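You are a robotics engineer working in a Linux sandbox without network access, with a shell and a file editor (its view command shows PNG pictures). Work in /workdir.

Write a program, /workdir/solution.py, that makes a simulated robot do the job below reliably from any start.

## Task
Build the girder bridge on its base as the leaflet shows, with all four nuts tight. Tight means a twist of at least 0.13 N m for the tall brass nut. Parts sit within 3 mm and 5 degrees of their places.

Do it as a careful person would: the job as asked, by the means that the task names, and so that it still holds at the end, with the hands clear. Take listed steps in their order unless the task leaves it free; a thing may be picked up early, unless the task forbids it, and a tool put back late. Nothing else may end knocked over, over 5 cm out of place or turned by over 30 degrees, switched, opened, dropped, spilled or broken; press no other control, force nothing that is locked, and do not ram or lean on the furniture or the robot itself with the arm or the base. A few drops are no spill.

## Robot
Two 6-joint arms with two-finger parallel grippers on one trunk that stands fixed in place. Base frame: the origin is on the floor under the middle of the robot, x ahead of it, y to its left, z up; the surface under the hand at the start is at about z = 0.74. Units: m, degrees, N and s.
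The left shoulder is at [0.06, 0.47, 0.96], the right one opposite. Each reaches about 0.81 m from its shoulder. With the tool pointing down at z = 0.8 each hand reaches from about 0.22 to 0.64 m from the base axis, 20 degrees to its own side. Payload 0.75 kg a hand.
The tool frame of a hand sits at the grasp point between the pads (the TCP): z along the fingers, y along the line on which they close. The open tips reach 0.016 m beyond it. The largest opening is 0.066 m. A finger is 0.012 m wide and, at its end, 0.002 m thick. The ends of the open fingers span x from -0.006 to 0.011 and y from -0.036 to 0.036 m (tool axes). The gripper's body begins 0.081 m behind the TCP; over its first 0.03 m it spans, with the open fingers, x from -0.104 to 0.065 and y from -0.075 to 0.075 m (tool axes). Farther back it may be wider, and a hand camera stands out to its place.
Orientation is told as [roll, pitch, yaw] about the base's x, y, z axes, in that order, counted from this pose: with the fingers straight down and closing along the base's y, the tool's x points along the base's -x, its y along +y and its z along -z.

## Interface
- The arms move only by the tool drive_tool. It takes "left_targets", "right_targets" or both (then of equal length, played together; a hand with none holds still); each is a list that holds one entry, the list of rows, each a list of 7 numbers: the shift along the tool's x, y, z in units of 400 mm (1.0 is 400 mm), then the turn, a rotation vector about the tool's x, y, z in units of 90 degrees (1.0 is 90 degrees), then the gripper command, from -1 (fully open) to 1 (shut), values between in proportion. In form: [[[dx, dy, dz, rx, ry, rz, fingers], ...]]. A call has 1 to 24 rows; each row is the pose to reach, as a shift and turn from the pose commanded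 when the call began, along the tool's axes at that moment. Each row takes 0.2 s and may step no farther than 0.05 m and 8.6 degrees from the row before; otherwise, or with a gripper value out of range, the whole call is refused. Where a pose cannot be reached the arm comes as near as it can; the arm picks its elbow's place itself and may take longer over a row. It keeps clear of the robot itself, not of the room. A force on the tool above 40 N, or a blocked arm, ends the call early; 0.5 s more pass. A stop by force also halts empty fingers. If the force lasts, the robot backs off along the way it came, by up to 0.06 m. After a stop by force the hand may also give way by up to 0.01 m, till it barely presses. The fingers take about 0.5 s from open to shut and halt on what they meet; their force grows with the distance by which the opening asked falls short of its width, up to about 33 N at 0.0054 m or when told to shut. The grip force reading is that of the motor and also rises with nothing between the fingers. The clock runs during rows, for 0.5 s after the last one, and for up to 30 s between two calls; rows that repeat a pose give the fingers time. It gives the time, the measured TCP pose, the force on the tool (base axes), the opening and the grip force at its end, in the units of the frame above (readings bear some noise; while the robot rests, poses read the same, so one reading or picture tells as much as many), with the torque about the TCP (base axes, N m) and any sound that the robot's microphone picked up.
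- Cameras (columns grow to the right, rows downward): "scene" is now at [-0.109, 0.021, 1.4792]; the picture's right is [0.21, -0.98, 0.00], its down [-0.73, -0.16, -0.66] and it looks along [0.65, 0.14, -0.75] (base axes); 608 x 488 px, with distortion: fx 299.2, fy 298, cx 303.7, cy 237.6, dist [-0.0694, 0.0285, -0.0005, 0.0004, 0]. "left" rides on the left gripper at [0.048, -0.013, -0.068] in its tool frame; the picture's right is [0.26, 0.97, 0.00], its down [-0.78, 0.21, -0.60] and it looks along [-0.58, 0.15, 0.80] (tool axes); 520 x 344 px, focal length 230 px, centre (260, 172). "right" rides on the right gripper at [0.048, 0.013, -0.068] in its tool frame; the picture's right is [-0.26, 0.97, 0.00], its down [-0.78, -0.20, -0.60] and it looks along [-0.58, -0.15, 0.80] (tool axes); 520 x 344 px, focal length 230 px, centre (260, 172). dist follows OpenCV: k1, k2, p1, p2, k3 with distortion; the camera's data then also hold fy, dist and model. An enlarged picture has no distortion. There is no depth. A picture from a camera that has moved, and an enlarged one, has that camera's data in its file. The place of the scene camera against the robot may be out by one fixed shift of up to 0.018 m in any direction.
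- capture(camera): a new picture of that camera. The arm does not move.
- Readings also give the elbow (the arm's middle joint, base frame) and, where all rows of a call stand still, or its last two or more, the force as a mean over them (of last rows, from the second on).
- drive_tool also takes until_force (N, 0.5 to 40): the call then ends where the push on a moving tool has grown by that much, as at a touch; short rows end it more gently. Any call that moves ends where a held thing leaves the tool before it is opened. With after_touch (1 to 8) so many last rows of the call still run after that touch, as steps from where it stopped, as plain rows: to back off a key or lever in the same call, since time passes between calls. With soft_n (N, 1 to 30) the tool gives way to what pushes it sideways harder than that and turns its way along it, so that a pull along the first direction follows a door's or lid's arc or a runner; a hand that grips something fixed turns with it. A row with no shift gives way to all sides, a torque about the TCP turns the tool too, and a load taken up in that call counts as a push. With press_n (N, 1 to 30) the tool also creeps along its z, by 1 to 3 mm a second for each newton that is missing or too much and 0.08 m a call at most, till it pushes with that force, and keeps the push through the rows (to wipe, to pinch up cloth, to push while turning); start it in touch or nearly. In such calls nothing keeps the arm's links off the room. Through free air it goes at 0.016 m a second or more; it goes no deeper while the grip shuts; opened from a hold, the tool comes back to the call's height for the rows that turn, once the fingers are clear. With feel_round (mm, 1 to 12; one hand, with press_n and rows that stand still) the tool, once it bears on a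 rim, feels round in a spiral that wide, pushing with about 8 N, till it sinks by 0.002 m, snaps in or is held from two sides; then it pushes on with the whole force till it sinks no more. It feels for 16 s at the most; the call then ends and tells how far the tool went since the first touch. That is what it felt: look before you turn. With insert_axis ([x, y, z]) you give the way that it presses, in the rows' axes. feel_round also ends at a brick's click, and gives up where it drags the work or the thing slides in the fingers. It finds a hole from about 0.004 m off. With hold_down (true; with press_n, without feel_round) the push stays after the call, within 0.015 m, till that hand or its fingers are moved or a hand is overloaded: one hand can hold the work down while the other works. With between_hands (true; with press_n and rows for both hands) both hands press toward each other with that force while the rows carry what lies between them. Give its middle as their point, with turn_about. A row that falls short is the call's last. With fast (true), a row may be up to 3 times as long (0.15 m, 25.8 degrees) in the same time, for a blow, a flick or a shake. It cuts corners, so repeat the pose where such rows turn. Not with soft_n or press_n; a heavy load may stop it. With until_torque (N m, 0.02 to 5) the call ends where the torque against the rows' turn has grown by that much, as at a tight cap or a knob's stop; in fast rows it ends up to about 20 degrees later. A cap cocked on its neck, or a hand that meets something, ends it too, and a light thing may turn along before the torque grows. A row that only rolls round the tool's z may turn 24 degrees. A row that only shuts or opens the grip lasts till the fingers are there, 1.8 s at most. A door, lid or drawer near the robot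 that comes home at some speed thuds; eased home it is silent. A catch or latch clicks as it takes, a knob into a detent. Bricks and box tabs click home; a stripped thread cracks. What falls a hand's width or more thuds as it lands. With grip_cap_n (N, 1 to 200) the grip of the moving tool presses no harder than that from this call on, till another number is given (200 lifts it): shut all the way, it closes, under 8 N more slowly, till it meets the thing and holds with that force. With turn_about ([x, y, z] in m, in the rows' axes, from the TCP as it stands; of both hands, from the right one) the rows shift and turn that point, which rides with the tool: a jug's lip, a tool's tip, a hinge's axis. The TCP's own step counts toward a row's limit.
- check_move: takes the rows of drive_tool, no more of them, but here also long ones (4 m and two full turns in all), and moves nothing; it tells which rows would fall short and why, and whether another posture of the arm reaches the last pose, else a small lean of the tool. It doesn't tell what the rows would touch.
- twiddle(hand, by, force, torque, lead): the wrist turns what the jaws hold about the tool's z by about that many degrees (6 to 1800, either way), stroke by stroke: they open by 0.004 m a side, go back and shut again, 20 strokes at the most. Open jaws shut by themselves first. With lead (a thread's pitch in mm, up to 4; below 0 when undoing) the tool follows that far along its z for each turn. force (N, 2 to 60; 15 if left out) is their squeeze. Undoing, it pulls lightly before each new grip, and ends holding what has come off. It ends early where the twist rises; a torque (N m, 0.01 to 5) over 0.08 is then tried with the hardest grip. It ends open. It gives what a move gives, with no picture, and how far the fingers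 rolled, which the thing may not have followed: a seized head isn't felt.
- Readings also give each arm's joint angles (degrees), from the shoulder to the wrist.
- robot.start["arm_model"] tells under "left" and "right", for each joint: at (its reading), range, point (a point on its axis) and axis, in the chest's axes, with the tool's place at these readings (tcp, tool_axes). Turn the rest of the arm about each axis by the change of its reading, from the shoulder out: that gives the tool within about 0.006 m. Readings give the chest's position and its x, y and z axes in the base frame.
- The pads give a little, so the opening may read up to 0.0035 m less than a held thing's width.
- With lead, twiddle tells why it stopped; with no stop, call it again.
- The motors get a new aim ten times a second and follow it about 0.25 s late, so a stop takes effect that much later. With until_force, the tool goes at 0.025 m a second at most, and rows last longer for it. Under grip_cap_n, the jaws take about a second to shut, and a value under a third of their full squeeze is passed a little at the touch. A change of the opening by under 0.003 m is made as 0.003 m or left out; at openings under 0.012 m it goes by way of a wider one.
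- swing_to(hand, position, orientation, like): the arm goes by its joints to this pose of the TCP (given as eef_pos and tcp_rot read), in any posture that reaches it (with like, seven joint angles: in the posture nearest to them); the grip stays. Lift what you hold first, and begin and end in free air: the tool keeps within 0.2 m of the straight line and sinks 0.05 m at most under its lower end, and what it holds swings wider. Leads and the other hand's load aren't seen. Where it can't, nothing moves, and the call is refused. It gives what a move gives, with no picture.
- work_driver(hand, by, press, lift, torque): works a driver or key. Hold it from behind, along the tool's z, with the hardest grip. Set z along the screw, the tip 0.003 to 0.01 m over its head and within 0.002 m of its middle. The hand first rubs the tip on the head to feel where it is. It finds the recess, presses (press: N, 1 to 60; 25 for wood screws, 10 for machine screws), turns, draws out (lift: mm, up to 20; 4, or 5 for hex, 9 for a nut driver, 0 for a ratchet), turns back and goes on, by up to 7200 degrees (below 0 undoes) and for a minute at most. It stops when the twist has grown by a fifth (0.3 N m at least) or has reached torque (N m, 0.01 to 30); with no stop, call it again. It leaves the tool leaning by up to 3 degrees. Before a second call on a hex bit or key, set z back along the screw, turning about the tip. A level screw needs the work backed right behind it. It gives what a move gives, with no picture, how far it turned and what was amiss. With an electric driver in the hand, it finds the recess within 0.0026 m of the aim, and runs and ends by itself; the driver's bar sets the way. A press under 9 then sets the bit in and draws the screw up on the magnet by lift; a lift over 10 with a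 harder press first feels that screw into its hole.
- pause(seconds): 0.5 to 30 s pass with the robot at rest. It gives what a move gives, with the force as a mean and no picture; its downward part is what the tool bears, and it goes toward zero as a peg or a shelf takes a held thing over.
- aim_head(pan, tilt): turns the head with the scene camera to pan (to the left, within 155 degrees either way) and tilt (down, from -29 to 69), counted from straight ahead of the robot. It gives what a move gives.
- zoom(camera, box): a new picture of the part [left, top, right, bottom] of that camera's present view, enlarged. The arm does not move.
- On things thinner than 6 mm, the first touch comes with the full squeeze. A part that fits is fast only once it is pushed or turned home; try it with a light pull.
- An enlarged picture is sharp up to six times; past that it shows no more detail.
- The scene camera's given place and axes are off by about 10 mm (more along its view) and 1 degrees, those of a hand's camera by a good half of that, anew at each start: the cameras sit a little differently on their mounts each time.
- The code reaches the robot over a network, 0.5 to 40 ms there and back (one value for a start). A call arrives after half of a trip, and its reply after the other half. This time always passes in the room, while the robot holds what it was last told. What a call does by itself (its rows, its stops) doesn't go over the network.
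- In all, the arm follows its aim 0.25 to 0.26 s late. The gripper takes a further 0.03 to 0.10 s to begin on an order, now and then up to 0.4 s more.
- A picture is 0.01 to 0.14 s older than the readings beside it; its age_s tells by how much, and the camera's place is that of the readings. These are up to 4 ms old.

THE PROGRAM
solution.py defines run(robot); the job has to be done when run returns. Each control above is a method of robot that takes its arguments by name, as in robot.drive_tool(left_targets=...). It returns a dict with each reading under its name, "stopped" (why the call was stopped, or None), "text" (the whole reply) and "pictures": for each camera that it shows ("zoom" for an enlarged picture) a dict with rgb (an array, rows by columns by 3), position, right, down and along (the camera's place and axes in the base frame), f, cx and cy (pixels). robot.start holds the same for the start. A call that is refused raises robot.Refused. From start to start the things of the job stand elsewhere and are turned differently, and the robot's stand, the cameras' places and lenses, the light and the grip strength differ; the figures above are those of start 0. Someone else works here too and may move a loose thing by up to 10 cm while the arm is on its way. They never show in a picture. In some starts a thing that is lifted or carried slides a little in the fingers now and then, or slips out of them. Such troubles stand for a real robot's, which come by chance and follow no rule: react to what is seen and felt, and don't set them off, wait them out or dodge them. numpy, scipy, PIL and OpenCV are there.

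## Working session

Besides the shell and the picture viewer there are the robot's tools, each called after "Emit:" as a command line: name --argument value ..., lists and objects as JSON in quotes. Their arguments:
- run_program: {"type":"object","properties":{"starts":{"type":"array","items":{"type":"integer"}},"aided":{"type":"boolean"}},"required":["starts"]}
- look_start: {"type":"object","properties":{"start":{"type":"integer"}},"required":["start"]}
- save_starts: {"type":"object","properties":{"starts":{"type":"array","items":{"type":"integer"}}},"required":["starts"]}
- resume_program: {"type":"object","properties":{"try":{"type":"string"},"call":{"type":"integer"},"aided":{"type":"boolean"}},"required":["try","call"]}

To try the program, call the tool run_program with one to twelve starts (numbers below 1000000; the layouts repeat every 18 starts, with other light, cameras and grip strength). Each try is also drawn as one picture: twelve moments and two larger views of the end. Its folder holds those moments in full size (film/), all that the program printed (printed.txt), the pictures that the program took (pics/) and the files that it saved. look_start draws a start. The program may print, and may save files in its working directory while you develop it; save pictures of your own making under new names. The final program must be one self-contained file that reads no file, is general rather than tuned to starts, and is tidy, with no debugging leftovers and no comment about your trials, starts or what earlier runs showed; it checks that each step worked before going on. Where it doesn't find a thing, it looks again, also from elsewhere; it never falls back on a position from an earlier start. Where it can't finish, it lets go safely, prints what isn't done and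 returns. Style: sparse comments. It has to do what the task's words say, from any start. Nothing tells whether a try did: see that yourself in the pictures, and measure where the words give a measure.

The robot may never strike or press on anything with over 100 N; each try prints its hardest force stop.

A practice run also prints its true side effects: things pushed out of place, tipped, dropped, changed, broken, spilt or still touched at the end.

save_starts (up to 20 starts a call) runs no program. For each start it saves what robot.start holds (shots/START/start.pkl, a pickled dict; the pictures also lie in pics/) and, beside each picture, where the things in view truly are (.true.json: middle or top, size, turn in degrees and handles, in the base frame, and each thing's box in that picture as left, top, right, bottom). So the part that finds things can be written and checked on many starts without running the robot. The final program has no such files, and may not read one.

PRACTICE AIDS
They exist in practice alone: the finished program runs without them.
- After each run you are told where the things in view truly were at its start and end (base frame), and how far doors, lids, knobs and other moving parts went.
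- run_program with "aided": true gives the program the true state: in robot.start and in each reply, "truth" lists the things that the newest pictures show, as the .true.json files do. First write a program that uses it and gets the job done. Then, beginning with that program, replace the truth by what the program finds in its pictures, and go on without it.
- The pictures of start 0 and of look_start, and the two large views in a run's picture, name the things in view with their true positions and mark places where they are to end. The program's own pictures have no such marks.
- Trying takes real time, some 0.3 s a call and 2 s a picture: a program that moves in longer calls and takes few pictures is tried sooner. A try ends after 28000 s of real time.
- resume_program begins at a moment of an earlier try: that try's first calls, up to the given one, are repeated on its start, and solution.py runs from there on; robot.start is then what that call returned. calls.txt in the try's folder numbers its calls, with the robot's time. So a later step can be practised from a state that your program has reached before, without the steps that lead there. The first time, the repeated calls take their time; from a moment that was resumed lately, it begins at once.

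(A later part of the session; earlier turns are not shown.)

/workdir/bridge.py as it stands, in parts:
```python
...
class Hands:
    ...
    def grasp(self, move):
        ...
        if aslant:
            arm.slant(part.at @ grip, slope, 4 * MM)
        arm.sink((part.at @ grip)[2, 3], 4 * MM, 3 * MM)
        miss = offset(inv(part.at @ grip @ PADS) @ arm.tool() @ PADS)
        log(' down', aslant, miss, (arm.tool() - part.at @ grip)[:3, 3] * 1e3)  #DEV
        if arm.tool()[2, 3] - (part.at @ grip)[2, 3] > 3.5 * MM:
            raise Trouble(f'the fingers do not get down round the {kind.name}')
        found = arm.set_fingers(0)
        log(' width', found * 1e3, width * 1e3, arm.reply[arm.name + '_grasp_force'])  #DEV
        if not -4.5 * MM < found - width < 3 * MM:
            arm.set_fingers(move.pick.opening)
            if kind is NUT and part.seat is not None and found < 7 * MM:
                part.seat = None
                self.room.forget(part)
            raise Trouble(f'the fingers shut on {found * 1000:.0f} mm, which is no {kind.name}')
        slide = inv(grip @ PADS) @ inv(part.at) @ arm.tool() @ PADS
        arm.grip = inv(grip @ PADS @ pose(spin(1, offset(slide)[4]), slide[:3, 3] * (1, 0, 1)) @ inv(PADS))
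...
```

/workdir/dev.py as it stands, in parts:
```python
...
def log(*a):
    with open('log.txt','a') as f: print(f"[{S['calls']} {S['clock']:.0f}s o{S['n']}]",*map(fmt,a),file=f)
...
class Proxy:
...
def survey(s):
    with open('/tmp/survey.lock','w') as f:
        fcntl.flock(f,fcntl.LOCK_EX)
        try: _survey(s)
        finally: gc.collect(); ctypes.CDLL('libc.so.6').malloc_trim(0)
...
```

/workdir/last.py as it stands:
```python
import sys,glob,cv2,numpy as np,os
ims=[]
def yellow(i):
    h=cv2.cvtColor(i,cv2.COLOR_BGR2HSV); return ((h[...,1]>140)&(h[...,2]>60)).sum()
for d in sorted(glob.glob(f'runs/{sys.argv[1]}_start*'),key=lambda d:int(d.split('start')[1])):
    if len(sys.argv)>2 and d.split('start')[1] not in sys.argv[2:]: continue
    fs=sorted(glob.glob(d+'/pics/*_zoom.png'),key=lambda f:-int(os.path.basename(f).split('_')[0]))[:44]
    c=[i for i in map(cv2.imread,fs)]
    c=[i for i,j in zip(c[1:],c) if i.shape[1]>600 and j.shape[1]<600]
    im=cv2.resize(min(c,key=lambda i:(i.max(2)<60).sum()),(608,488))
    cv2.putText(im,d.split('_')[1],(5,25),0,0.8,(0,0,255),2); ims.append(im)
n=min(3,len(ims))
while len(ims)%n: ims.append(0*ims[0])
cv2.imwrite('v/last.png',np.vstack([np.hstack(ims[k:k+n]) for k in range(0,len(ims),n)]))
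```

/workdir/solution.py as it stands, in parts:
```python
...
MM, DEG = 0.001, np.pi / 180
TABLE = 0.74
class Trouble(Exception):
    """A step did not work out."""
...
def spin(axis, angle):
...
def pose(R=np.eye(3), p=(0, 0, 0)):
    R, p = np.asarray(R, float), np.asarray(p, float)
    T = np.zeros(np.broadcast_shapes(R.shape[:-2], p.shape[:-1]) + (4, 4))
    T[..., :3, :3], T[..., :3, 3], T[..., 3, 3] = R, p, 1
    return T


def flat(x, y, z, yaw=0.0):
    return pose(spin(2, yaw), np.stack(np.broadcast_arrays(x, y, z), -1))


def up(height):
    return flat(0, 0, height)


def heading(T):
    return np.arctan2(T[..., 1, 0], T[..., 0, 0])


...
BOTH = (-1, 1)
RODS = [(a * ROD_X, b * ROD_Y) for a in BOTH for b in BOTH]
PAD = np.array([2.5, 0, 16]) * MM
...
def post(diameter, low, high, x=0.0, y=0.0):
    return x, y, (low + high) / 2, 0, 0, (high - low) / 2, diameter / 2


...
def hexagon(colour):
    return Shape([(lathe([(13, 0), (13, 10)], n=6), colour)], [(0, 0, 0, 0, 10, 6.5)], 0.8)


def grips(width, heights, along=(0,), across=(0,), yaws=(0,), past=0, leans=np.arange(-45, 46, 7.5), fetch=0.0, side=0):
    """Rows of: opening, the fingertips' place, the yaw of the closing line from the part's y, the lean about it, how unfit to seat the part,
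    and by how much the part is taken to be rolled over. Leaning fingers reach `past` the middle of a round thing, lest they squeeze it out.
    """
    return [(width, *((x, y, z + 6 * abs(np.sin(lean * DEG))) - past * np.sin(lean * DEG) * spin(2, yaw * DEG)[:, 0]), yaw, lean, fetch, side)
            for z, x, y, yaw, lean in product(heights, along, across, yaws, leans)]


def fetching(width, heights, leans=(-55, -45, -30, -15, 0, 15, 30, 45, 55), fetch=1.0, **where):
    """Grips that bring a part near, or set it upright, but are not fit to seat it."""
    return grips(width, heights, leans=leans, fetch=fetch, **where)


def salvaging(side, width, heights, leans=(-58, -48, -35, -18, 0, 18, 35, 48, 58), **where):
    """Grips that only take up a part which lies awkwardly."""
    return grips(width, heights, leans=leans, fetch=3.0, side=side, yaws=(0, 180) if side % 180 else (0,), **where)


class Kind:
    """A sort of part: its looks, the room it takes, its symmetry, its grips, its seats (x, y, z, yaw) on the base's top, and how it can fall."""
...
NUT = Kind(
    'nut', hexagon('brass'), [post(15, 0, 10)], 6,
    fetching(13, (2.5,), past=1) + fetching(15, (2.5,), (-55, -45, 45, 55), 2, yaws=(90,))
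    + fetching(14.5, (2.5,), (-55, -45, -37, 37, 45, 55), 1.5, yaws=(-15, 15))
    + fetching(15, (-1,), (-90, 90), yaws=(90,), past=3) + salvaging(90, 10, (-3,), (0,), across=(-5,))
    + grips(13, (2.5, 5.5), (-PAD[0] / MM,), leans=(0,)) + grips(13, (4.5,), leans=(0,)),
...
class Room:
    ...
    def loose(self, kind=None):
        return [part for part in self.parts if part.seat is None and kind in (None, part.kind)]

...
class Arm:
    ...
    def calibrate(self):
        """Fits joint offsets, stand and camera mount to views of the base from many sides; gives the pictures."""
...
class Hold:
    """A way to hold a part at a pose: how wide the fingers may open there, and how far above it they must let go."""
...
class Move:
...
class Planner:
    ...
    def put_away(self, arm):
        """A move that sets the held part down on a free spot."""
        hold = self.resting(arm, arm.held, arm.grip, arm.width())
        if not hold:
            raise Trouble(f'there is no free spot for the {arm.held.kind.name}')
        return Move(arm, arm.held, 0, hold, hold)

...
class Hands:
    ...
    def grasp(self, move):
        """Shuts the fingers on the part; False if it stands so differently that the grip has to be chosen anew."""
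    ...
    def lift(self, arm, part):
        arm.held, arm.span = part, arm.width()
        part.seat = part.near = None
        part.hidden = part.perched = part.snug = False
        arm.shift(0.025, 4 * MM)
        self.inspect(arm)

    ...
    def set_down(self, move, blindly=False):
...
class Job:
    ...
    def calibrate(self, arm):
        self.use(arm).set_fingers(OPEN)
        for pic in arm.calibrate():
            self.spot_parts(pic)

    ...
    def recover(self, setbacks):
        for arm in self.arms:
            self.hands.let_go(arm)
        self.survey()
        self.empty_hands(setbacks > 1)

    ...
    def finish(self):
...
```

Emit:
run_program --starts '[106,90,96,102,104,105]'

```text
start 106: the program ran to its end; ended at 2808 s after 2193 calls; force stops 0; side effects: none; picture: runs/054_start106/film.png
truly, at the start (base frame, m): bridge base middle [0.578, 0.025, 0.798], turned -90.0 degrees; cream pier middle [0.546, 0.403, 0.758], turned -104.0 degrees; cream pier middle [0.473, 0.42, 0.758], turned -112.0 degrees; cream pier middle [0.68, 0.337, 0.758], turned 21.0 degrees; cream pier middle [0.339, 0.164, 0.758], turned 21.0 degrees; green cross girder middle [0.602, 0.247, 0.75], turned -42.0 degrees; green cross girder middle [0.764, 0.313, 0.75], turned -126.0 degrees; blue bridge deck middle [0.459, 0.105, 0.746], turned -96.0 degrees; red side truss middle [0.393, 0.017, 0.77], turned -92.0 degrees; red side truss middle [0.344, -0.002, 0.77], turned -85.0 degrees; yellow top tie middle [0.347, 0.248, 0.746], turned 81.0 degrees; yellow top tie middle [0.414, 0.323, 0.746], turned -104.0 degrees; yellow top tie middle [0.502, 0.358, 0.746], turned 4.0 degrees; yellow top tie middle [0.526, 0.236, 0.746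], turned -88.0 degrees; tall brass nut middle [0.635, -0.173, 0.745], turned -145.0 degrees; tall brass nut middle [0.689, 0.134, 0.745], turned 158.0 degrees
truly, at the end (base frame, m): bridge base middle [0.559, 0.032, 0.798], turned -91.0 degrees; cream pier middle [0.524, 0.135, 0.774], turned -138.0 degrees; cream pier middle [0.6, 0.133, 0.774], turned -5.0 degrees; cream pier middle [0.519, -0.069, 0.774], turned 8.0 degrees; green cross girder middle [0.561, 0.134, 0.792], turned -1.0 degrees; green cross girder middle [0.557, -0.069, 0.792], turned 179.0 degrees; blue bridge deck middle [0.559, 0.033, 0.799], turned -91.0 degrees; red side truss middle [0.521, 0.033, 0.824], turned -91.0 degrees; red side truss middle [0.598, 0.031, 0.824], turned -91.0 degrees; yellow top tie middle [0.56, 0.065, 0.851], turned 179.0 degrees; yellow top tie middle [0.557, -0.07, 0.851], turned -1.0 degrees; yellow top tie middle [0.562, 0.134, 0.851], turned -2.0 degrees; yellow top tie middle [0.558, -0.002, 0.851], turned -1.0 degrees; tall brass nut middle [0.524, 0.135, 0.852], turned -128.0 degrees; tall brass nut middle [0.595, -0.07, 0.852], turned 103.0 degrees; tall brass nut middle [0.519, -0.069, 0.852], turned -136.0 degrees
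Setback: the pier is not where it was.
The bridge is built and its four nuts are tight.

start 90: the program ran to its end; ended at 2731 s after 2089 calls; force stops 0; side effects: none; picture: runs/054_start90/film.png
truly, at the start (base frame, m): bridge base middle [0.528, -0.025, 0.798], turned -90.0 degrees; cream pier middle [0.651, 0.213, 0.758], turned 172.0 degrees; cream pier middle [0.695, 0.276, 0.758], turned -94.0 degrees; cream pier middle [0.559, 0.312, 0.758], turned -140.0 degrees; cream pier middle [0.624, 0.13, 0.758], turned 175.0 degrees; green cross girder middle [0.527, 0.168, 0.75], turned 3.0 degrees; green cross girder middle [0.368, 0.154, 0.75], turned -14.0 degrees; blue bridge deck middle [0.413, -0.025, 0.746], turned -90.0 degrees; red side truss middle [0.352, -0.072, 0.77], turned 83.0 degrees; red side truss middle [0.284, 0.038, 0.77], turned 91.0 degrees; yellow top tie middle [0.3, 0.303, 0.746], turned -102.0 degrees; yellow top tie middle [0.406, 0.326, 0.746], turned -105.0 degrees; yellow top tie middle [0.744, 0.364, 0.746], turned 18.0 degrees; yellow top tie middle [0.351, 0.269, 0.746], turned -88.0 degrees; tall brass nut middle [0.476, -0.239, 0.745], turned 135.0 degrees; tall brass nut middle [0.542, -0.232, 0.745], turned -141.0 degrees
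truly, at the end (base frame, m): bridge base middle [0.518, -0.02, 0.798], turned -87.0 degrees; cream pier middle [0.486, -0.123, 0.774], turned 178.0 degrees; cream pier middle [0.549, 0.084, 0.774], turned -138.0 degrees; cream pier middle [0.474, 0.079, 0.774], turned -154.0 degrees; cream pier middle [0.562, -0.119, 0.774], turned -178.0 degrees; green cross girder middle [0.524, -0.121, 0.792], turned -177.0 degrees; green cross girder middle [0.511, 0.082, 0.792], turned 4.0 degrees; blue bridge deck middle [0.517, -0.02, 0.799], turned -86.0 degrees; red side truss middle [0.555, -0.018, 0.824], turned -87.0 degrees; red side truss middle [0.479, -0.022, 0.824], turned 93.0 degrees; yellow top tie middle [0.515, 0.014, 0.851], turned 3.0 degrees; yellow top tie middle [0.519, -0.053, 0.851], turned -177.0 degrees; yellow top tie middle [0.523, -0.121, 0.851], turned -177.0 degrees; yellow top tie middle [0.511, 0.081, 0.851], turned 3.0 degrees; tall brass nut middle [0.473, 0.079, 0.852], turned -122.0 degrees; tall brass nut middle [0.486, -0.123, 0.852], turned 173.0 degrees
Setback: the right arm was stopped: out of reach.
The bridge is built and its four nuts are tight.

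start 96: the program ran to its end; ended at 2551 s after 2045 calls; force stops 0; side effects: none; picture: runs/054_start96/film.png
truly, at the start (base frame, m): bridge base middle [0.528, 0.075, 0.798], turned -90.0 degrees; cream pier middle [0.634, 0.145, 0.758], turned -102.0 degrees; cream pier middle [0.501, 0.333, 0.758], turned 171.0 degrees; cream pier middle [0.634, 0.24, 0.758], turned 43.0 degrees; cream pier middle [0.58, 0.259, 0.758], turned 35.0 degrees; green cross girder middle [0.384, 0.251, 0.75], turned -5.0 degrees; green cross girder middle [0.722, 0.425, 0.75], turned 123.0 degrees; blue bridge deck middle [0.42, 0.079, 0.746], turned -89.0 degrees; red side truss middle [0.34, 0.057, 0.77], turned -90.0 degrees; red side truss middle [0.288, 0.084, 0.77], turned -84.0 degrees; yellow top tie middle [0.413, 0.373, 0.746], turned -103.0 degrees; yellow top tie middle [0.32, 0.347, 0.746], turned -114.0 degrees; yellow top tie middle [0.599, 0.344, 0.746], turned -62.0 degrees; yellow top tie middle [0.396, 0.459, 0.746], turned 4.0 degrees; tall brass nut middle [0.585, -0.205, 0.745], turned -128.0 degrees; tall brass nut middle [0.569, -0.123, 0.745], turned -180.0 degrees
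truly, at the end (base frame, m): bridge base middle [0.52, 0.081, 0.798], turned -90.0 degrees; cream pier middle [0.483, 0.183, 0.774], turned 172.0 degrees; cream pier middle [0.482, -0.02, 0.774], turned 150.0 degrees; cream pier middle [0.558, 0.183, 0.774], turned 25.0 degrees; green cross girder middle [0.52, 0.183, 0.792], turned 0.0 degrees; green cross girder middle [0.519, -0.02, 0.792], turned 180.0 degrees; blue bridge deck middle [0.519, 0.082, 0.799], turned -90.0 degrees; red side truss middle [0.558, 0.081, 0.824], turned -90.0 degrees; red side truss middle [0.482, 0.082, 0.824], turned -90.0 degrees; yellow top tie middle [0.519, 0.048, 0.851], turned 180.0 degrees; yellow top tie middle [0.52, -0.02, 0.851], turned 180.0 degrees; yellow top tie middle [0.52, 0.115, 0.851], turned 0.0 degrees; yellow top tie middle [0.52, 0.183, 0.851], turned 0.0 degrees; tall brass nut middle [0.481, -0.02, 0.852], turned 108.0 degrees; tall brass nut middle [0.482, 0.183, 0.852], turned -13.0 degrees; tall brass nut middle [0.559, 0.183, 0.852], turned 112.0 degrees
Setback: the pier has slipped out of the fingers.
The bridge is built and its four nuts are tight.

start 102: the program ran to its end; ended at 2980 s after 2287 calls; force stops 0; side effects: none; picture: runs/054_start102/film.png
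truly, at the start (base frame, m): bridge base middle [0.546, -0.087, 0.798], turned -90.0 degrees; cream pier middle [0.303, 0.201, 0.758], turned -104.0 degrees; cream pier middle [0.543, 0.189, 0.758], turned 81.0 degrees; cream pier middle [0.316, 0.291, 0.758], turned 4.0 degrees; cream pier middle [0.442, 0.205, 0.758], turned 151.0 degrees; green cross girder middle [0.587, 0.112, 0.75], turned 2.0 degrees; green cross girder middle [0.443, 0.12, 0.75], turned 179.0 degrees; blue bridge deck middle [0.423, -0.048, 0.746], turned -87.0 degrees; red side truss middle [0.359, -0.116, 0.77], turned -94.0 degrees; red side truss middle [0.306, -0.069, 0.77], turned -88.0 degrees; yellow top tie middle [0.342, 0.106, 0.746], turned -76.0 degrees; yellow top tie middle [0.358, 0.248, 0.746], turned -96.0 degrees; yellow top tie middle [0.726, 0.238, 0.746], turned 104.0 degrees; yellow top tie middle [0.534, 0.293, 0.746], turned 51.0 degrees; tall brass nut middle [0.531, -0.266, 0.745], turned 59.0 degrees; tall brass nut middle [0.632, -0.181, 0.745], turned 165.0 degrees
truly, at the end (base frame, m): bridge base middle [0.538, -0.091, 0.798], turned -87.0 degrees; cream pier middle [0.495, 0.009, 0.774], turned 55.0 degrees; cream pier middle [0.57, 0.012, 0.774], turned 170.0 degrees; cream pier middle [0.505, -0.194, 0.774], turned 59.0 degrees; green cross girder middle [0.543, -0.192, 0.792], turned 3.0 degrees; green cross girder middle [0.532, 0.011, 0.792], turned 3.0 degrees; blue bridge deck middle [0.537, -0.09, 0.799], turned -87.0 degrees; red side truss middle [0.575, -0.089, 0.824], turned -87.0 degrees; red side truss middle [0.499, -0.093, 0.824], turned -87.0 degrees; yellow top tie middle [0.532, 0.01, 0.851], turned 3.0 degrees; yellow top tie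 middle [0.535, -0.057, 0.851], turned 3.0 degrees; yellow top tie middle [0.542, -0.192, 0.851], turned 3.0 degrees; yellow top tie middle [0.539, -0.124, 0.851], turned -177.0 degrees; tall brass nut middle [0.581, -0.19, 0.852], turned -1.0 degrees; tall brass nut middle [0.505, -0.194, 0.852], turned 180.0 degrees; tall brass nut middle [0.57, 0.013, 0.852], turned 0.0 degrees
Setback: the pier is not where it was.
Setback: the girder has slipped out of the fingers.
Setback: the girder is not where it was.
The bridge is built and its four nuts are tight.

start 104: the program ran to its end; ended at 2605 s after 2051 calls; force stops 0; side effects: none; picture: runs/054_start104/film.png
truly, at the start (base frame, m): bridge base middle [0.574, 0.043, 0.798], turned -86.0 degrees; cream pier middle [0.631, 0.267, 0.758], turned 139.0 degrees; cream pier middle [0.556, 0.341, 0.758], turned -86.0 degrees; cream pier middle [0.573, 0.445, 0.758], turned -178.0 degrees; cream pier middle [0.743, 0.307, 0.758], turned -160.0 degrees; green cross girder middle [0.505, 0.241, 0.75], turned 17.0 degrees; green cross girder middle [0.349, 0.195, 0.75], turned 170.0 degrees; blue bridge deck middle [0.435, 0.029, 0.746], turned -80.0 degrees; red side truss middle [0.342, 0.013, 0.77], turned -90.0 degrees; red side truss middle [0.303, -0.014, 0.77], turned 93.0 degrees; yellow top tie middle [0.29, 0.302, 0.746], turned -100.0 degrees; yellow top tie middle [0.495, 0.411, 0.746], turned -175.0 degrees; yellow top tie middle [0.426, 0.315, 0.746], turned -19.0 degrees; yellow top tie middle [0.315, 0.411, 0.746], turned -18.0 degrees; tall brass nut middle [0.577, -0.208, 0.745], turned 133.0 degrees; tall brass nut middle [0.513, -0.259, 0.745], turned 130.0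 degrees
truly, at the end (base frame, m): bridge base middle [0.576, 0.038, 0.798], turned -89.0 degrees; cream pier middle [0.612, 0.14, 0.774], turned 87.0 degrees; cream pier middle [0.536, 0.139, 0.774], turned 145.0 degrees; cream pier middle [0.541, -0.064, 0.774], turned 176.0 degrees; green cross girder middle [0.574, 0.14, 0.792], turned 1.0 degrees; green cross girder middle [0.578, -0.063, 0.792], turned -179.0 degrees; blue bridge deck middle [0.576, 0.039, 0.799], turned -89.0 degrees; red side truss middle [0.615, 0.039, 0.824], turned -89.0 degrees; red side truss middle [0.538, 0.037, 0.824], turned 91.0 degrees; yellow top tie middle [0.577, 0.004, 0.851], turned -179.0 degrees; yellow top tie middle [0.575, 0.071, 0.851], turned -179.0 degrees; yellow top tie middle [0.574, 0.139, 0.851], turned 1.0 degrees; yellow top tie middle [0.579, -0.064, 0.851], turned -179.0 degrees; tall brass nut middle [0.612, 0.14, 0.852], turned -3.0 degrees; tall brass nut middle [0.54, -0.064, 0.852], turned -130.0 degrees; tall brass nut middle [0.536, 0.139, 0.852], turned 111.0 degrees
Setback: the fingers shut on 0 mm, which is no nut.
The bridge is built and its four nuts are tight.

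start 105: the program ran to its end; ended at 2839 s after 2249 calls; force stops 0; side effects: none; picture: runs/054_start105/film.png
truly, at the start (base frame, m): bridge base middle [0.529, -0.224, 0.798], turned -89.0 degrees; cream pier middle [0.414, 0.199, 0.758], turned -15.0 degrees; cream pier middle [0.466, 0.17, 0.758], turned -47.0 degrees; cream pier middle [0.355, 0.184, 0.758], turned -110.0 degrees; cream pier middle [0.59, 0.247, 0.758], turned 101.0 degrees; green cross girder middle [0.603, -0.003, 0.75], turned 32.0 degrees; green cross girder middle [0.436, 0.004, 0.75], turned 163.0 degrees; blue bridge deck middle [0.422, -0.191, 0.746], turned -89.0 degrees; red side truss middle [0.357, -0.198, 0.77], turned -90.0 degrees; red side truss middle [0.297, -0.247, 0.77], turned -100.0 degrees; yellow top tie middle [0.285, -0.038, 0.746], turned 105.0 degrees; yellow top tie middle [0.543, 0.139, 0.746], turned -136.0 degrees; yellow top tie middle [0.427, 0.101, 0.746], turned -20.0 degrees; yellow top tie middle [0.653, 0.168, 0.746], turned 148.0 degrees; tall brass nut middle [0.563, -0.461, 0.745], turned 131.0 degrees; tall brass nut middle [0.67, -0.376, 0.745], turned -134.0 degrees
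truly, at the end (base frame, m): bridge base middle [0.517, -0.242, 0.798], turned -87.0 degrees; cream pier middle [0.484, -0.345, 0.774], turned -52.0 degrees; cream pier middle [0.475, -0.143, 0.774], turned -9.0 degrees; green cross girder middle [0.512, -0.141, 0.792], turned 3.0 degrees; green cross girder middle [0.522, -0.344, 0.792], turned -177.0 degrees; blue bridge deck middle [0.516, -0.242, 0.799], turned -87.0 degrees; red side truss middle [0.555, -0.24, 0.824], turned -87.0 degrees; red side truss middle [0.479, -0.244, 0.824], turned -87.0 degrees; yellow top tie middle [0.518, -0.276, 0.851], turned 3.0 degrees; yellow top tie middle [0.512, -0.141, 0.851], turned 3.0 degrees; yellow top tie middle [0.522, -0.343, 0.851], turned -177.0 degrees; yellow top tie middle [0.515, -0.209, 0.851], turned 3.0 degrees; tall brass nut middle [0.56, -0.342, 0.852], turned -6.0 degrees; tall brass nut middle [0.484, -0.345, 0.852], turned 178.0 degrees; engine frame middle [0.353, 0.585, 0.785], turned -90.0 degrees; spanner middle [0.392, -0.424, 0.756], turned -12.0 degrees
Setback: the tie is not where it was.
Setback: the nut has slipped out of the fingers.
Setback: the fingers shut on 0 mm, which is no nut.
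Setback: the nut is not where it was.
Setback: the fingers shut on 0 mm, which is no nut.
The bridge is built and its four nuts are tight.
```

```bash
cd /workdir && python last.py 054
```

```text
(no output)
```

View /workdir/v/last.png

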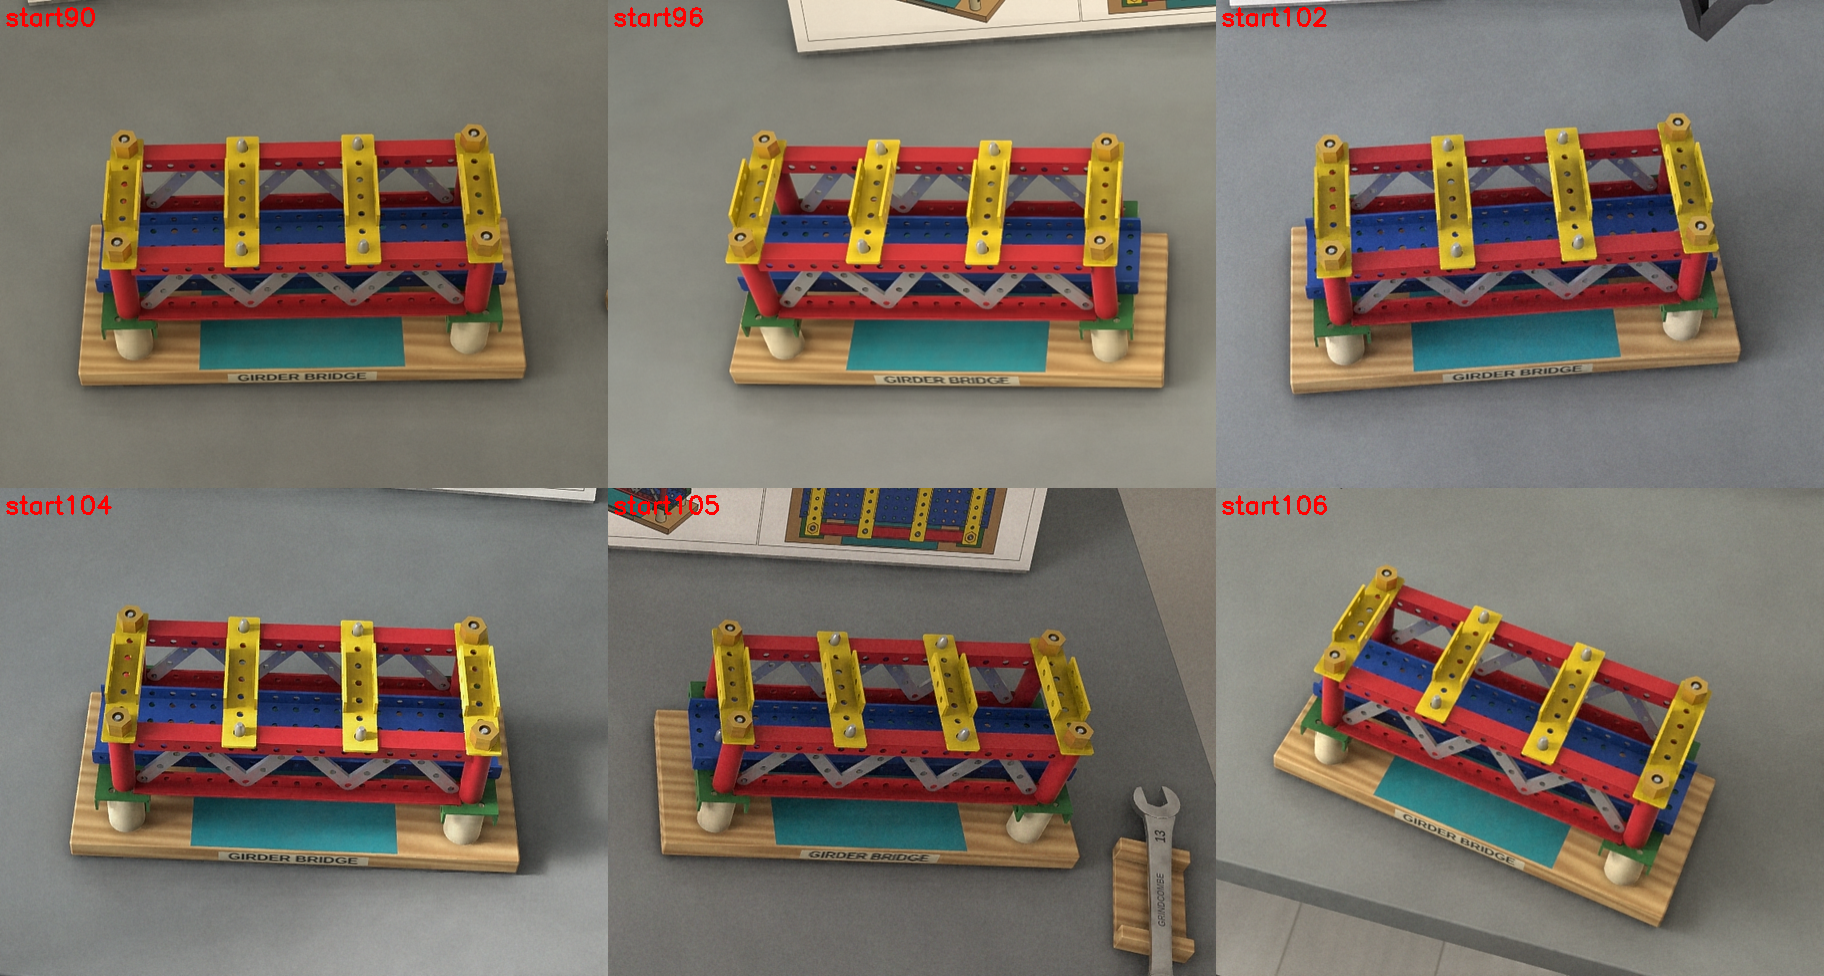

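```bash
cd /workdir && cat > sv.py <<'E'
import sys,glob,os,cv2,numpy as np
d='runs/'+sys.argv[1]
fs=sorted(glob.glob(d+'/pics/*.png'),key=lambda f:int(os.path.basename(f).split('_')[0]))
from PIL import Image
big=[Image.open(f).size[0]>600 for f in fs]
starts=[k for k in range(1,len(fs)-7) if all(big[k:k+7]) and not big[k-1]]
print([(k,os.path.basename(fs[k])) for k in starts],len(fs))
if len(sys.argv)>2:
    rows=[]
    for a in sys.argv[2:]:
        ks=eval(a); ims=[cv2.resize(cv2.imread(fs[k]),(400,290)) for k in ks]
        for k,i in zip(ks,ims): cv2.putText(i,str(k),(5,22),0,0.7,(0,0,255),2)
        rows.append(np.hstack(ims))
    cv2.imwrite('v/a.png',np.vstack(rows))
E
python sv.py 054_start104; python sv.py 054_start105
```

```text
[(3, '003_zoom.png'), (399, '965_zoom.png'), (411, '984_zoom.png'), (662, '2052_zoom.png')] 688
[(3, '003_zoom.png'), (261, '600_zoom.png'), (273, '622_zoom.png'), (285, '642_zoom.png'), (438, '1003_zoom.png'), (450, '1023_zoom.png'), (529, '1293_zoom.png'), (538, '1308_zoom.png'), (550, '1327_zoom.png'), (560, '1344_zoom.png'), (780, '2295_zoom.png')] 794
```

```bash
cd /workdir && python sv.py 054_start104 'range(393,399)' 'range(399,405)' >/dev/null; cp v/a.png v/b.png; python sv.py 054_start105 'range(432,438)' 'range(523,529)' 'range(546,552)' 'range(555,561)' > /dev/null; python -c "
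import cv2,numpy as np
cv2.imwrite('v/a.png',np.vstack([cv2.imread('v/b.png'),cv2.imread('v/a.png')]))"
```

```text
(no output)
```

View /workdir/v/a.png

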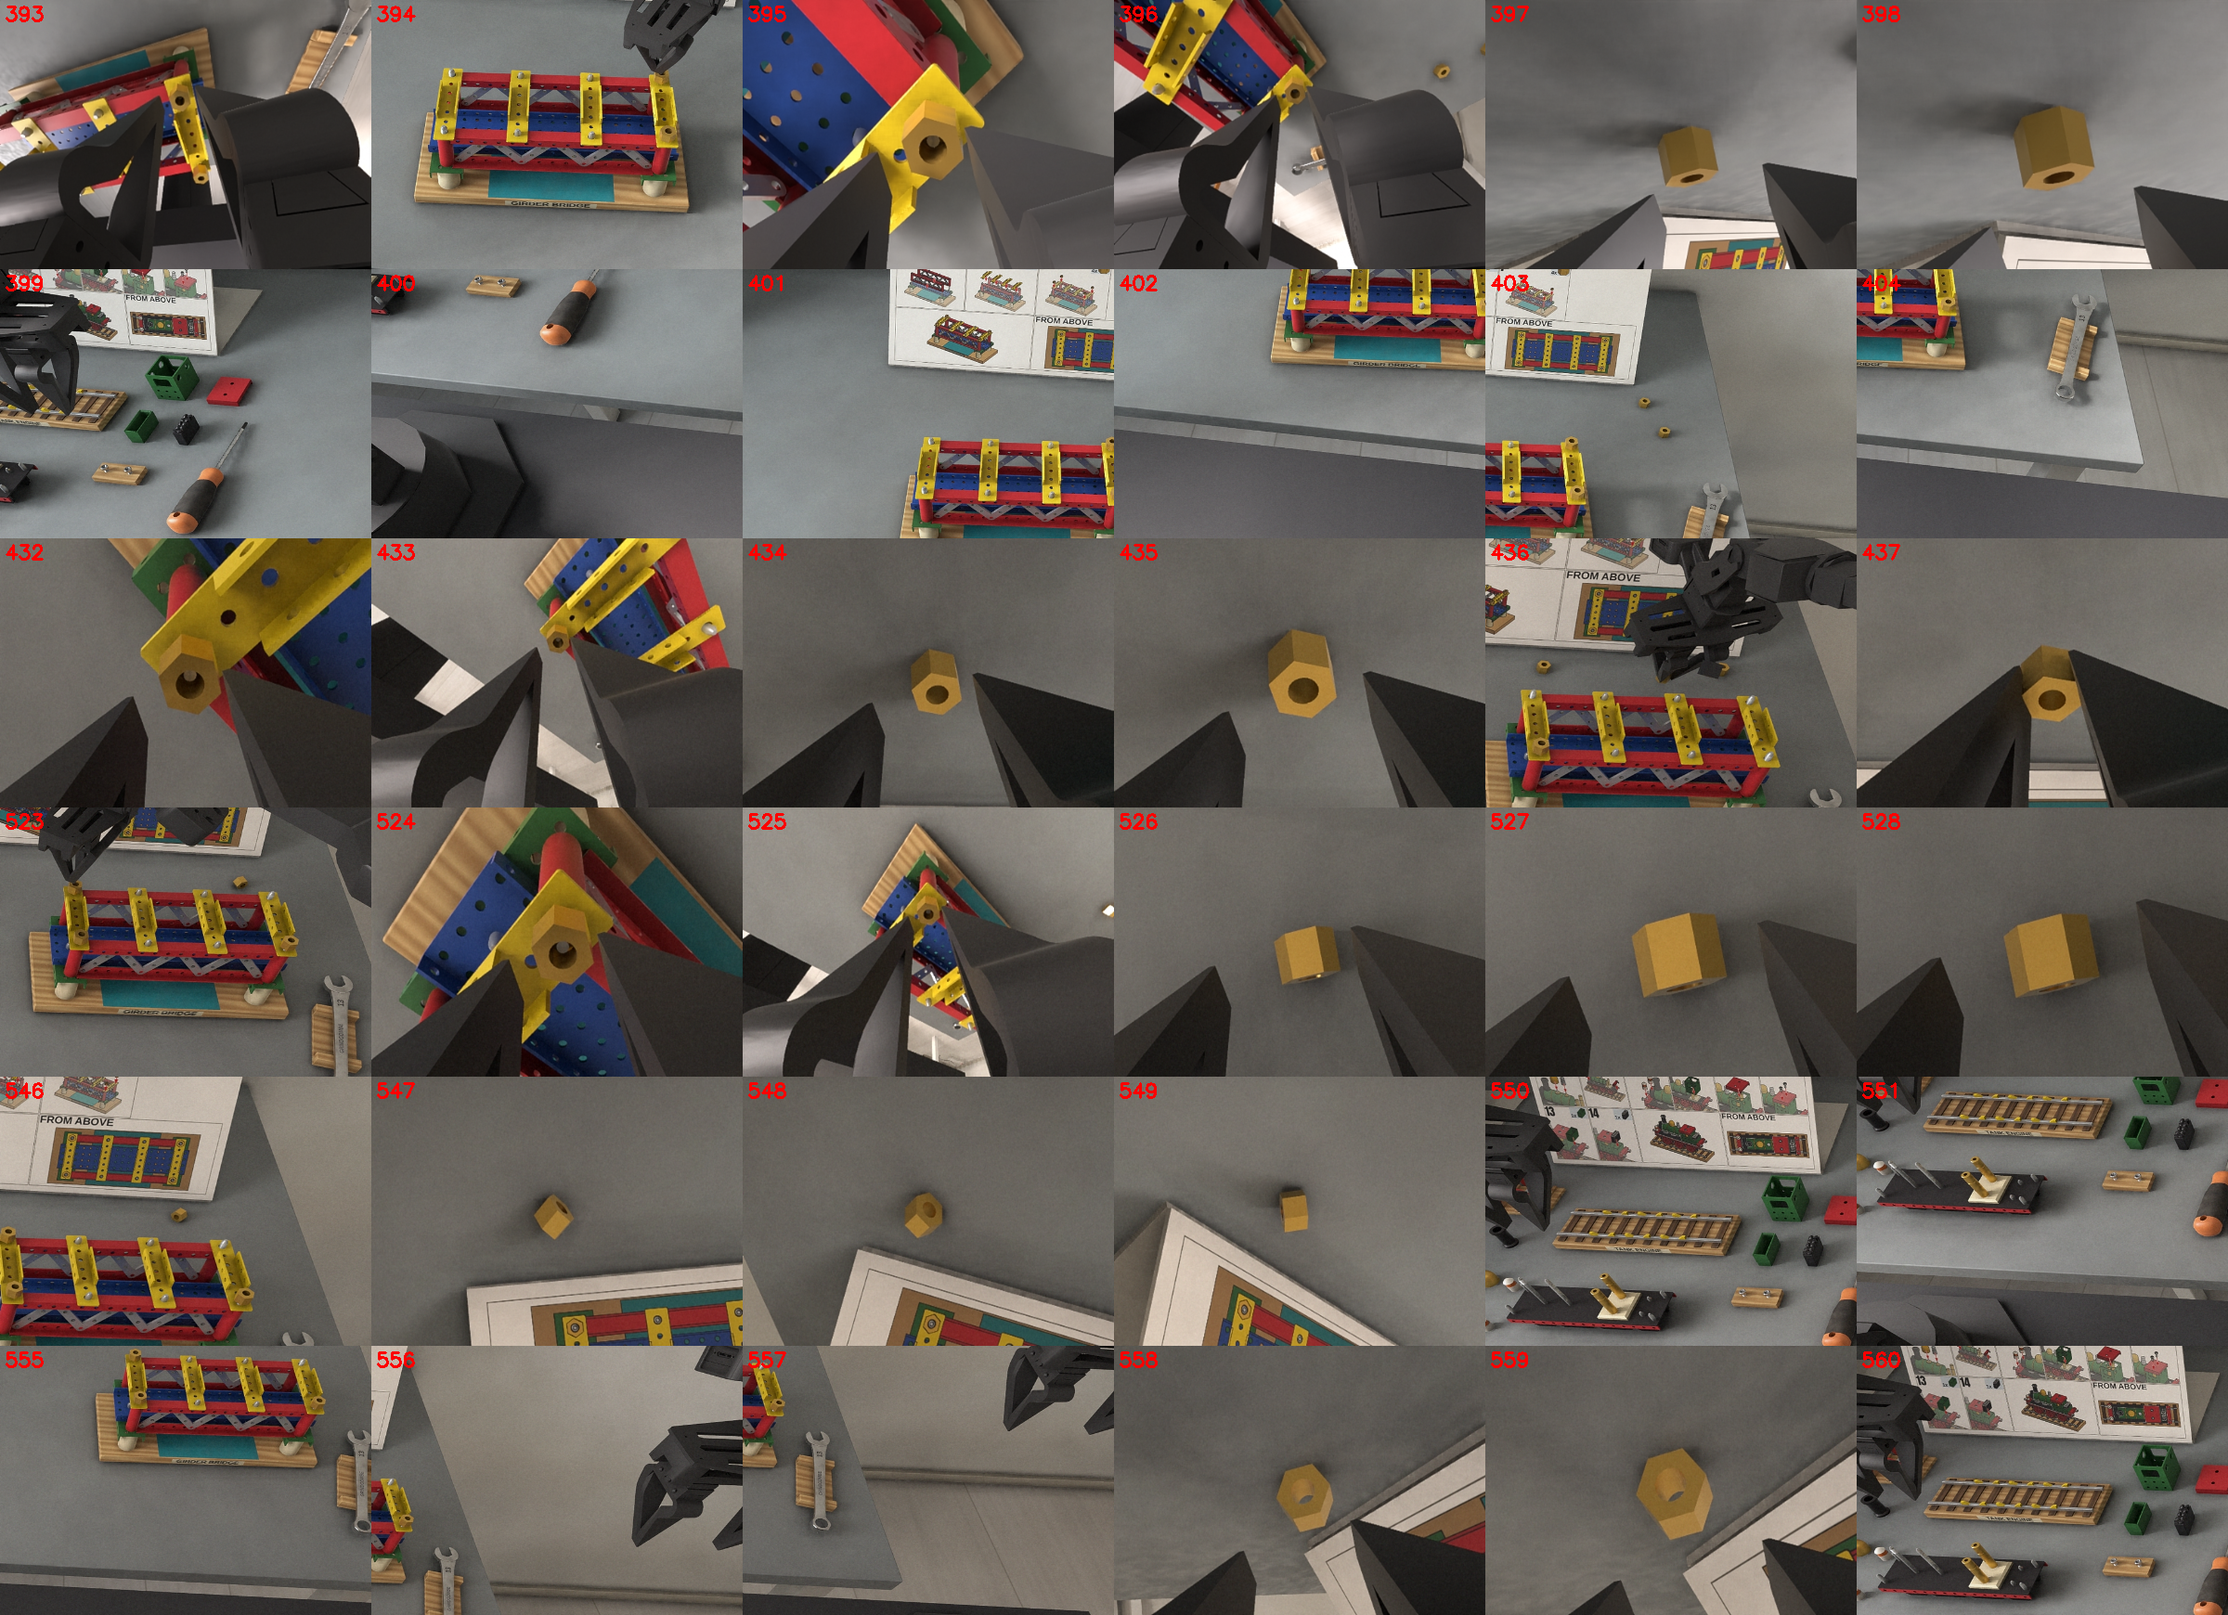

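```bash
cd /workdir && cat > nutx.py <<'E'
import sys; sys.path.insert(0,'/workdir')
from dev import *
def variant(p,q):
    return Kind('nut', hexagon('brass'), [post(15, 0, 10)], 6,
    fetching(13, (2.5,), past=max(p,1)) + fetching(15, (2.5,), (-55, -45, 45, 55), 2, yaws=(90,),past=p)
    + fetching(14.5, (2.5,), (-55, -45, -37, 37, 45, 55), 1.5, yaws=(-15, 15),past=p)
    + fetching(15, (-1,), (-90, 90), yaws=(90,), past=q) + salvaging(90, 10, (-3,), (0,), across=(-5,))
    + grips(13, (2.5, 5.5), (-PAD[0] / MM,), leans=(0,)) + grips(13, (4.5,), leans=(0,)),
    [(x, y, 91, 0) for x, y in RODS], [(0, 0, 0)]).grips
V=dict(two=False)
_sf=Arm.set_fingers
def sf(s,o):
    if o==0 and V['two']: log('  first',_sf(s,0.0125)*1e3,s.reply[s.name+'_grasp_force'])
    return _sf(s,o)
Arm.set_fingers=sf
def run(robot):
    job=Job(Proxy(robot)); job.survey(); arm=job.arms[1]; job.calibrate(arm); pl=job.planner
    spot=job.room.base.at[:2,3]+(0.08,-0.22)
    def nut(): return min((p for p in job.room.loose(NUT) if not p.hidden),key=lambda p:np.linalg.norm(p.at[:2,3]-spot)-(abs(p.at[2,2])<0.5))
    def take(ok):
        part=nut()
        for _ in range(3):
            picks=pl.picks(arm,part); g=min(filter(ok,picks),key=lambda g:picks[g].cost); m=Move(arm,part,g,picks[g],picks[g])
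            if job.hands.grasp(m): break
        else: raise Trouble('no grasp')
        log('  grip',NUT.leans[g],NUT.widths[g]*1e3); at=part.at; job.hands.lift(arm,part); return part,at
    def put(part,at):
        h=Hold(0,at,0.024,0); job.hands.set_down(Move(arm,part,0,h,h),True)
    for n in range(12):
        deep,V['two']=n%2,n//2%2; NUT.grips=variant(3*deep,3+deep); log('TEST upright deep',deep,'two',V['two'])
        try:
            part,at=take(lambda g:abs(NUT.leans[g])==45 and abs(NUT.widths[g]-(0.015 if n//4==1 else 0.0145))<1e-4)
            put(part,flat(*at[:2,3],TABLE,heading(part.at)))
        except Exception as e:
            log('TROUBLE',e); job.recover(0)
    for n in range(9):
        deep,V['two']=n%3>0,n%3>1; NUT.grips=variant(3*deep,3+deep)
        try:
            if abs(nut().at[2,2])>0.5:
                log('LAY'); part,at=take(lambda g:abs(NUT.leans[g])==45 and NUT.widths[g]<0.0135)
                keep=NUT.rests,NUT.tipped; NUT.tipped=[]; NUT.rests=[pose(spin(1,s*np.pi/2),(0,0,0.0075)) for s in BOTH]
                try: m=pl.put_away(arm)
                finally: NUT.rests,NUT.tipped=keep
                try: job.hands.set_down(m,True)
                except Trouble: pass
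                if part in job.room.parts: job.room.parts.remove(part)
                job.survey()
            log('TEST lying deep',deep,'two',V['two'],nut().at[2,2])
            part,at=take(lambda g:abs(NUT.leans[g])==90)
            put(part,up(0.001)@at)
        except Exception as e:
            log('TROUBLE',e); job.recover(0)
    job.finish()
E
cp nutx.py solution.py
```

```text
(no output)
```

Emit:
run_program --starts '[104,105]'

```text
start 104: the program ran to its end; ended at 653 s after 505 calls; force stops 0; side effects: none; picture: runs/055_start104/film.png
truly, at the start (base frame, m): bridge base middle [0.574, 0.043, 0.798], turned -86.0 degrees; cream pier middle [0.631, 0.267, 0.758], turned 139.0 degrees; cream pier middle [0.556, 0.341, 0.758], turned -86.0 degrees; cream pier middle [0.573, 0.445, 0.758], turned -178.0 degrees; cream pier middle [0.743, 0.307, 0.758], turned -160.0 degrees; green cross girder middle [0.505, 0.241, 0.75], turned 17.0 degrees; green cross girder middle [0.349, 0.195, 0.75], turned 170.0 degrees; blue bridge deck middle [0.435, 0.029, 0.746], turned -80.0 degrees; red side truss middle [0.342, 0.013, 0.77], turned -90.0 degrees; red side truss middle [0.303, -0.014, 0.77], turned 93.0 degrees; yellow top tie middle [0.29, 0.302, 0.746], turned -100.0 degrees; yellow top tie middle [0.495, 0.411, 0.746], turned -175.0 degrees; yellow top tie middle [0.426, 0.315, 0.746], turned -19.0 degrees; yellow top tie middle [0.315, 0.411, 0.746], turned -18.0 degrees; tall brass nut middle [0.577, -0.208, 0.745], turned 133.0 degrees; tall brass nut middle [0.513, -0.259, 0.745], turned 130.0 degrees
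truly, at the end (base frame, m): bridge base middle [0.574, 0.043, 0.798], turned -86.0 degrees; cream pier middle [0.631, 0.267, 0.758], turned 139.0 degrees; cream pier middle [0.556, 0.341, 0.758], turned -86.0 degrees; cream pier middle [0.573, 0.445, 0.758], turned -178.0 degrees; cream pier middle [0.743, 0.307, 0.758], turned -160.0 degrees; green cross girder middle [0.505, 0.241, 0.75], turned 17.0 degrees; green cross girder middle [0.349, 0.195, 0.75], turned 170.0 degrees; blue bridge deck middle [0.435, 0.029, 0.746], turned -80.0 degrees; red side truss middle [0.342, 0.013, 0.77], turned -90.0 degrees; red side truss middle [0.303, -0.014, 0.77], turned 93.0 degrees; yellow top tie middle [0.29, 0.302, 0.746], turned -100.0 degrees; yellow top tie middle [0.495, 0.411, 0.746], turned -175.0 degrees; yellow top tie middle [0.426, 0.315, 0.746], turned -19.0 degrees; yellow top tie middle [0.315, 0.411, 0.746], turned -18.0 degrees; tall brass nut middle [0.475, -0.215, 0.747], turned 175.0 degrees; tall brass nut middle [0.513, -0.259, 0.745], turned 130.0 degrees
Not done: 4 pier(s) not in place; 2 girder(s) not in place; 1 deck(s) not in place; 2 truss(s) not in place; 4 tie(s) not in place; 4 nut(s) not in place.

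start 105: the program ran to its end; ended at 346 s after 336 calls; force stops 0; side effects: none; picture: runs/055_start105/film.png
truly, at the start (base frame, m): bridge base middle [0.529, -0.224, 0.798], turned -89.0 degrees; cream pier middle [0.414, 0.199, 0.758], turned -15.0 degrees; cream pier middle [0.466, 0.17, 0.758], turned -47.0 degrees; cream pier middle [0.355, 0.184, 0.758], turned -110.0 degrees; cream pier middle [0.59, 0.247, 0.758], turned 101.0 degrees; green cross girder middle [0.603, -0.003, 0.75], turned 32.0 degrees; green cross girder middle [0.436, 0.004, 0.75], turned 163.0 degrees; blue bridge deck middle [0.422, -0.191, 0.746], turned -89.0 degrees; red side truss middle [0.357, -0.198, 0.77], turned -90.0 degrees; red side truss middle [0.297, -0.247, 0.77], turned -100.0 degrees; yellow top tie middle [0.285, -0.038, 0.746], turned 105.0 degrees; yellow top tie middle [0.543, 0.139, 0.746], turned -136.0 degrees; yellow top tie middle [0.427, 0.101, 0.746], turned -20.0 degrees; yellow top tie middle [0.653, 0.168, 0.746], turned 148.0 degrees; tall brass nut middle [0.563, -0.461, 0.745], turned 131.0 degrees; tall brass nut middle [0.67, -0.376, 0.745], turned -134.0 degrees
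truly, at the end (base frame, m): bridge base middle [0.529, -0.224, 0.798], turned -89.0 degrees; cream pier middle [0.414, 0.199, 0.758], turned -15.0 degrees; cream pier middle [0.466, 0.17, 0.758], turned -47.0 degrees; cream pier middle [0.355, 0.184, 0.758], turned -110.0 degrees; cream pier middle [0.59, 0.247, 0.758], turned 101.0 degrees; green cross girder middle [0.603, -0.003, 0.75], turned 32.0 degrees; green cross girder middle [0.436, 0.004, 0.75], turned 163.0 degrees; blue bridge deck middle [0.422, -0.191, 0.746], turned -89.0 degrees; red side truss middle [0.357, -0.198, 0.77], turned -90.0 degrees; red side truss middle [0.297, -0.247, 0.77], turned -100.0 degrees; yellow top tie middle [0.285, -0.038, 0.746], turned 105.0 degrees; yellow top tie middle [0.543, 0.139, 0.746], turned -136.0 degrees; yellow top tie middle [0.427, 0.101, 0.746], turned -20.0 degrees; yellow top tie middle [0.653, 0.168, 0.746], turned 148.0 degrees; tall brass nut middle [0.545, -0.414, 0.747], turned 70.0 degrees; engine frame middle [0.353, 0.585, 0.785], turned -90.0 degrees
Not done: 4 pier(s) not in place; 2 girder(s) not in place; 1 deck(s) not in place; 2 truss(s) not in place; 4 tie(s) not in place; 4 nut(s) not in place.
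```

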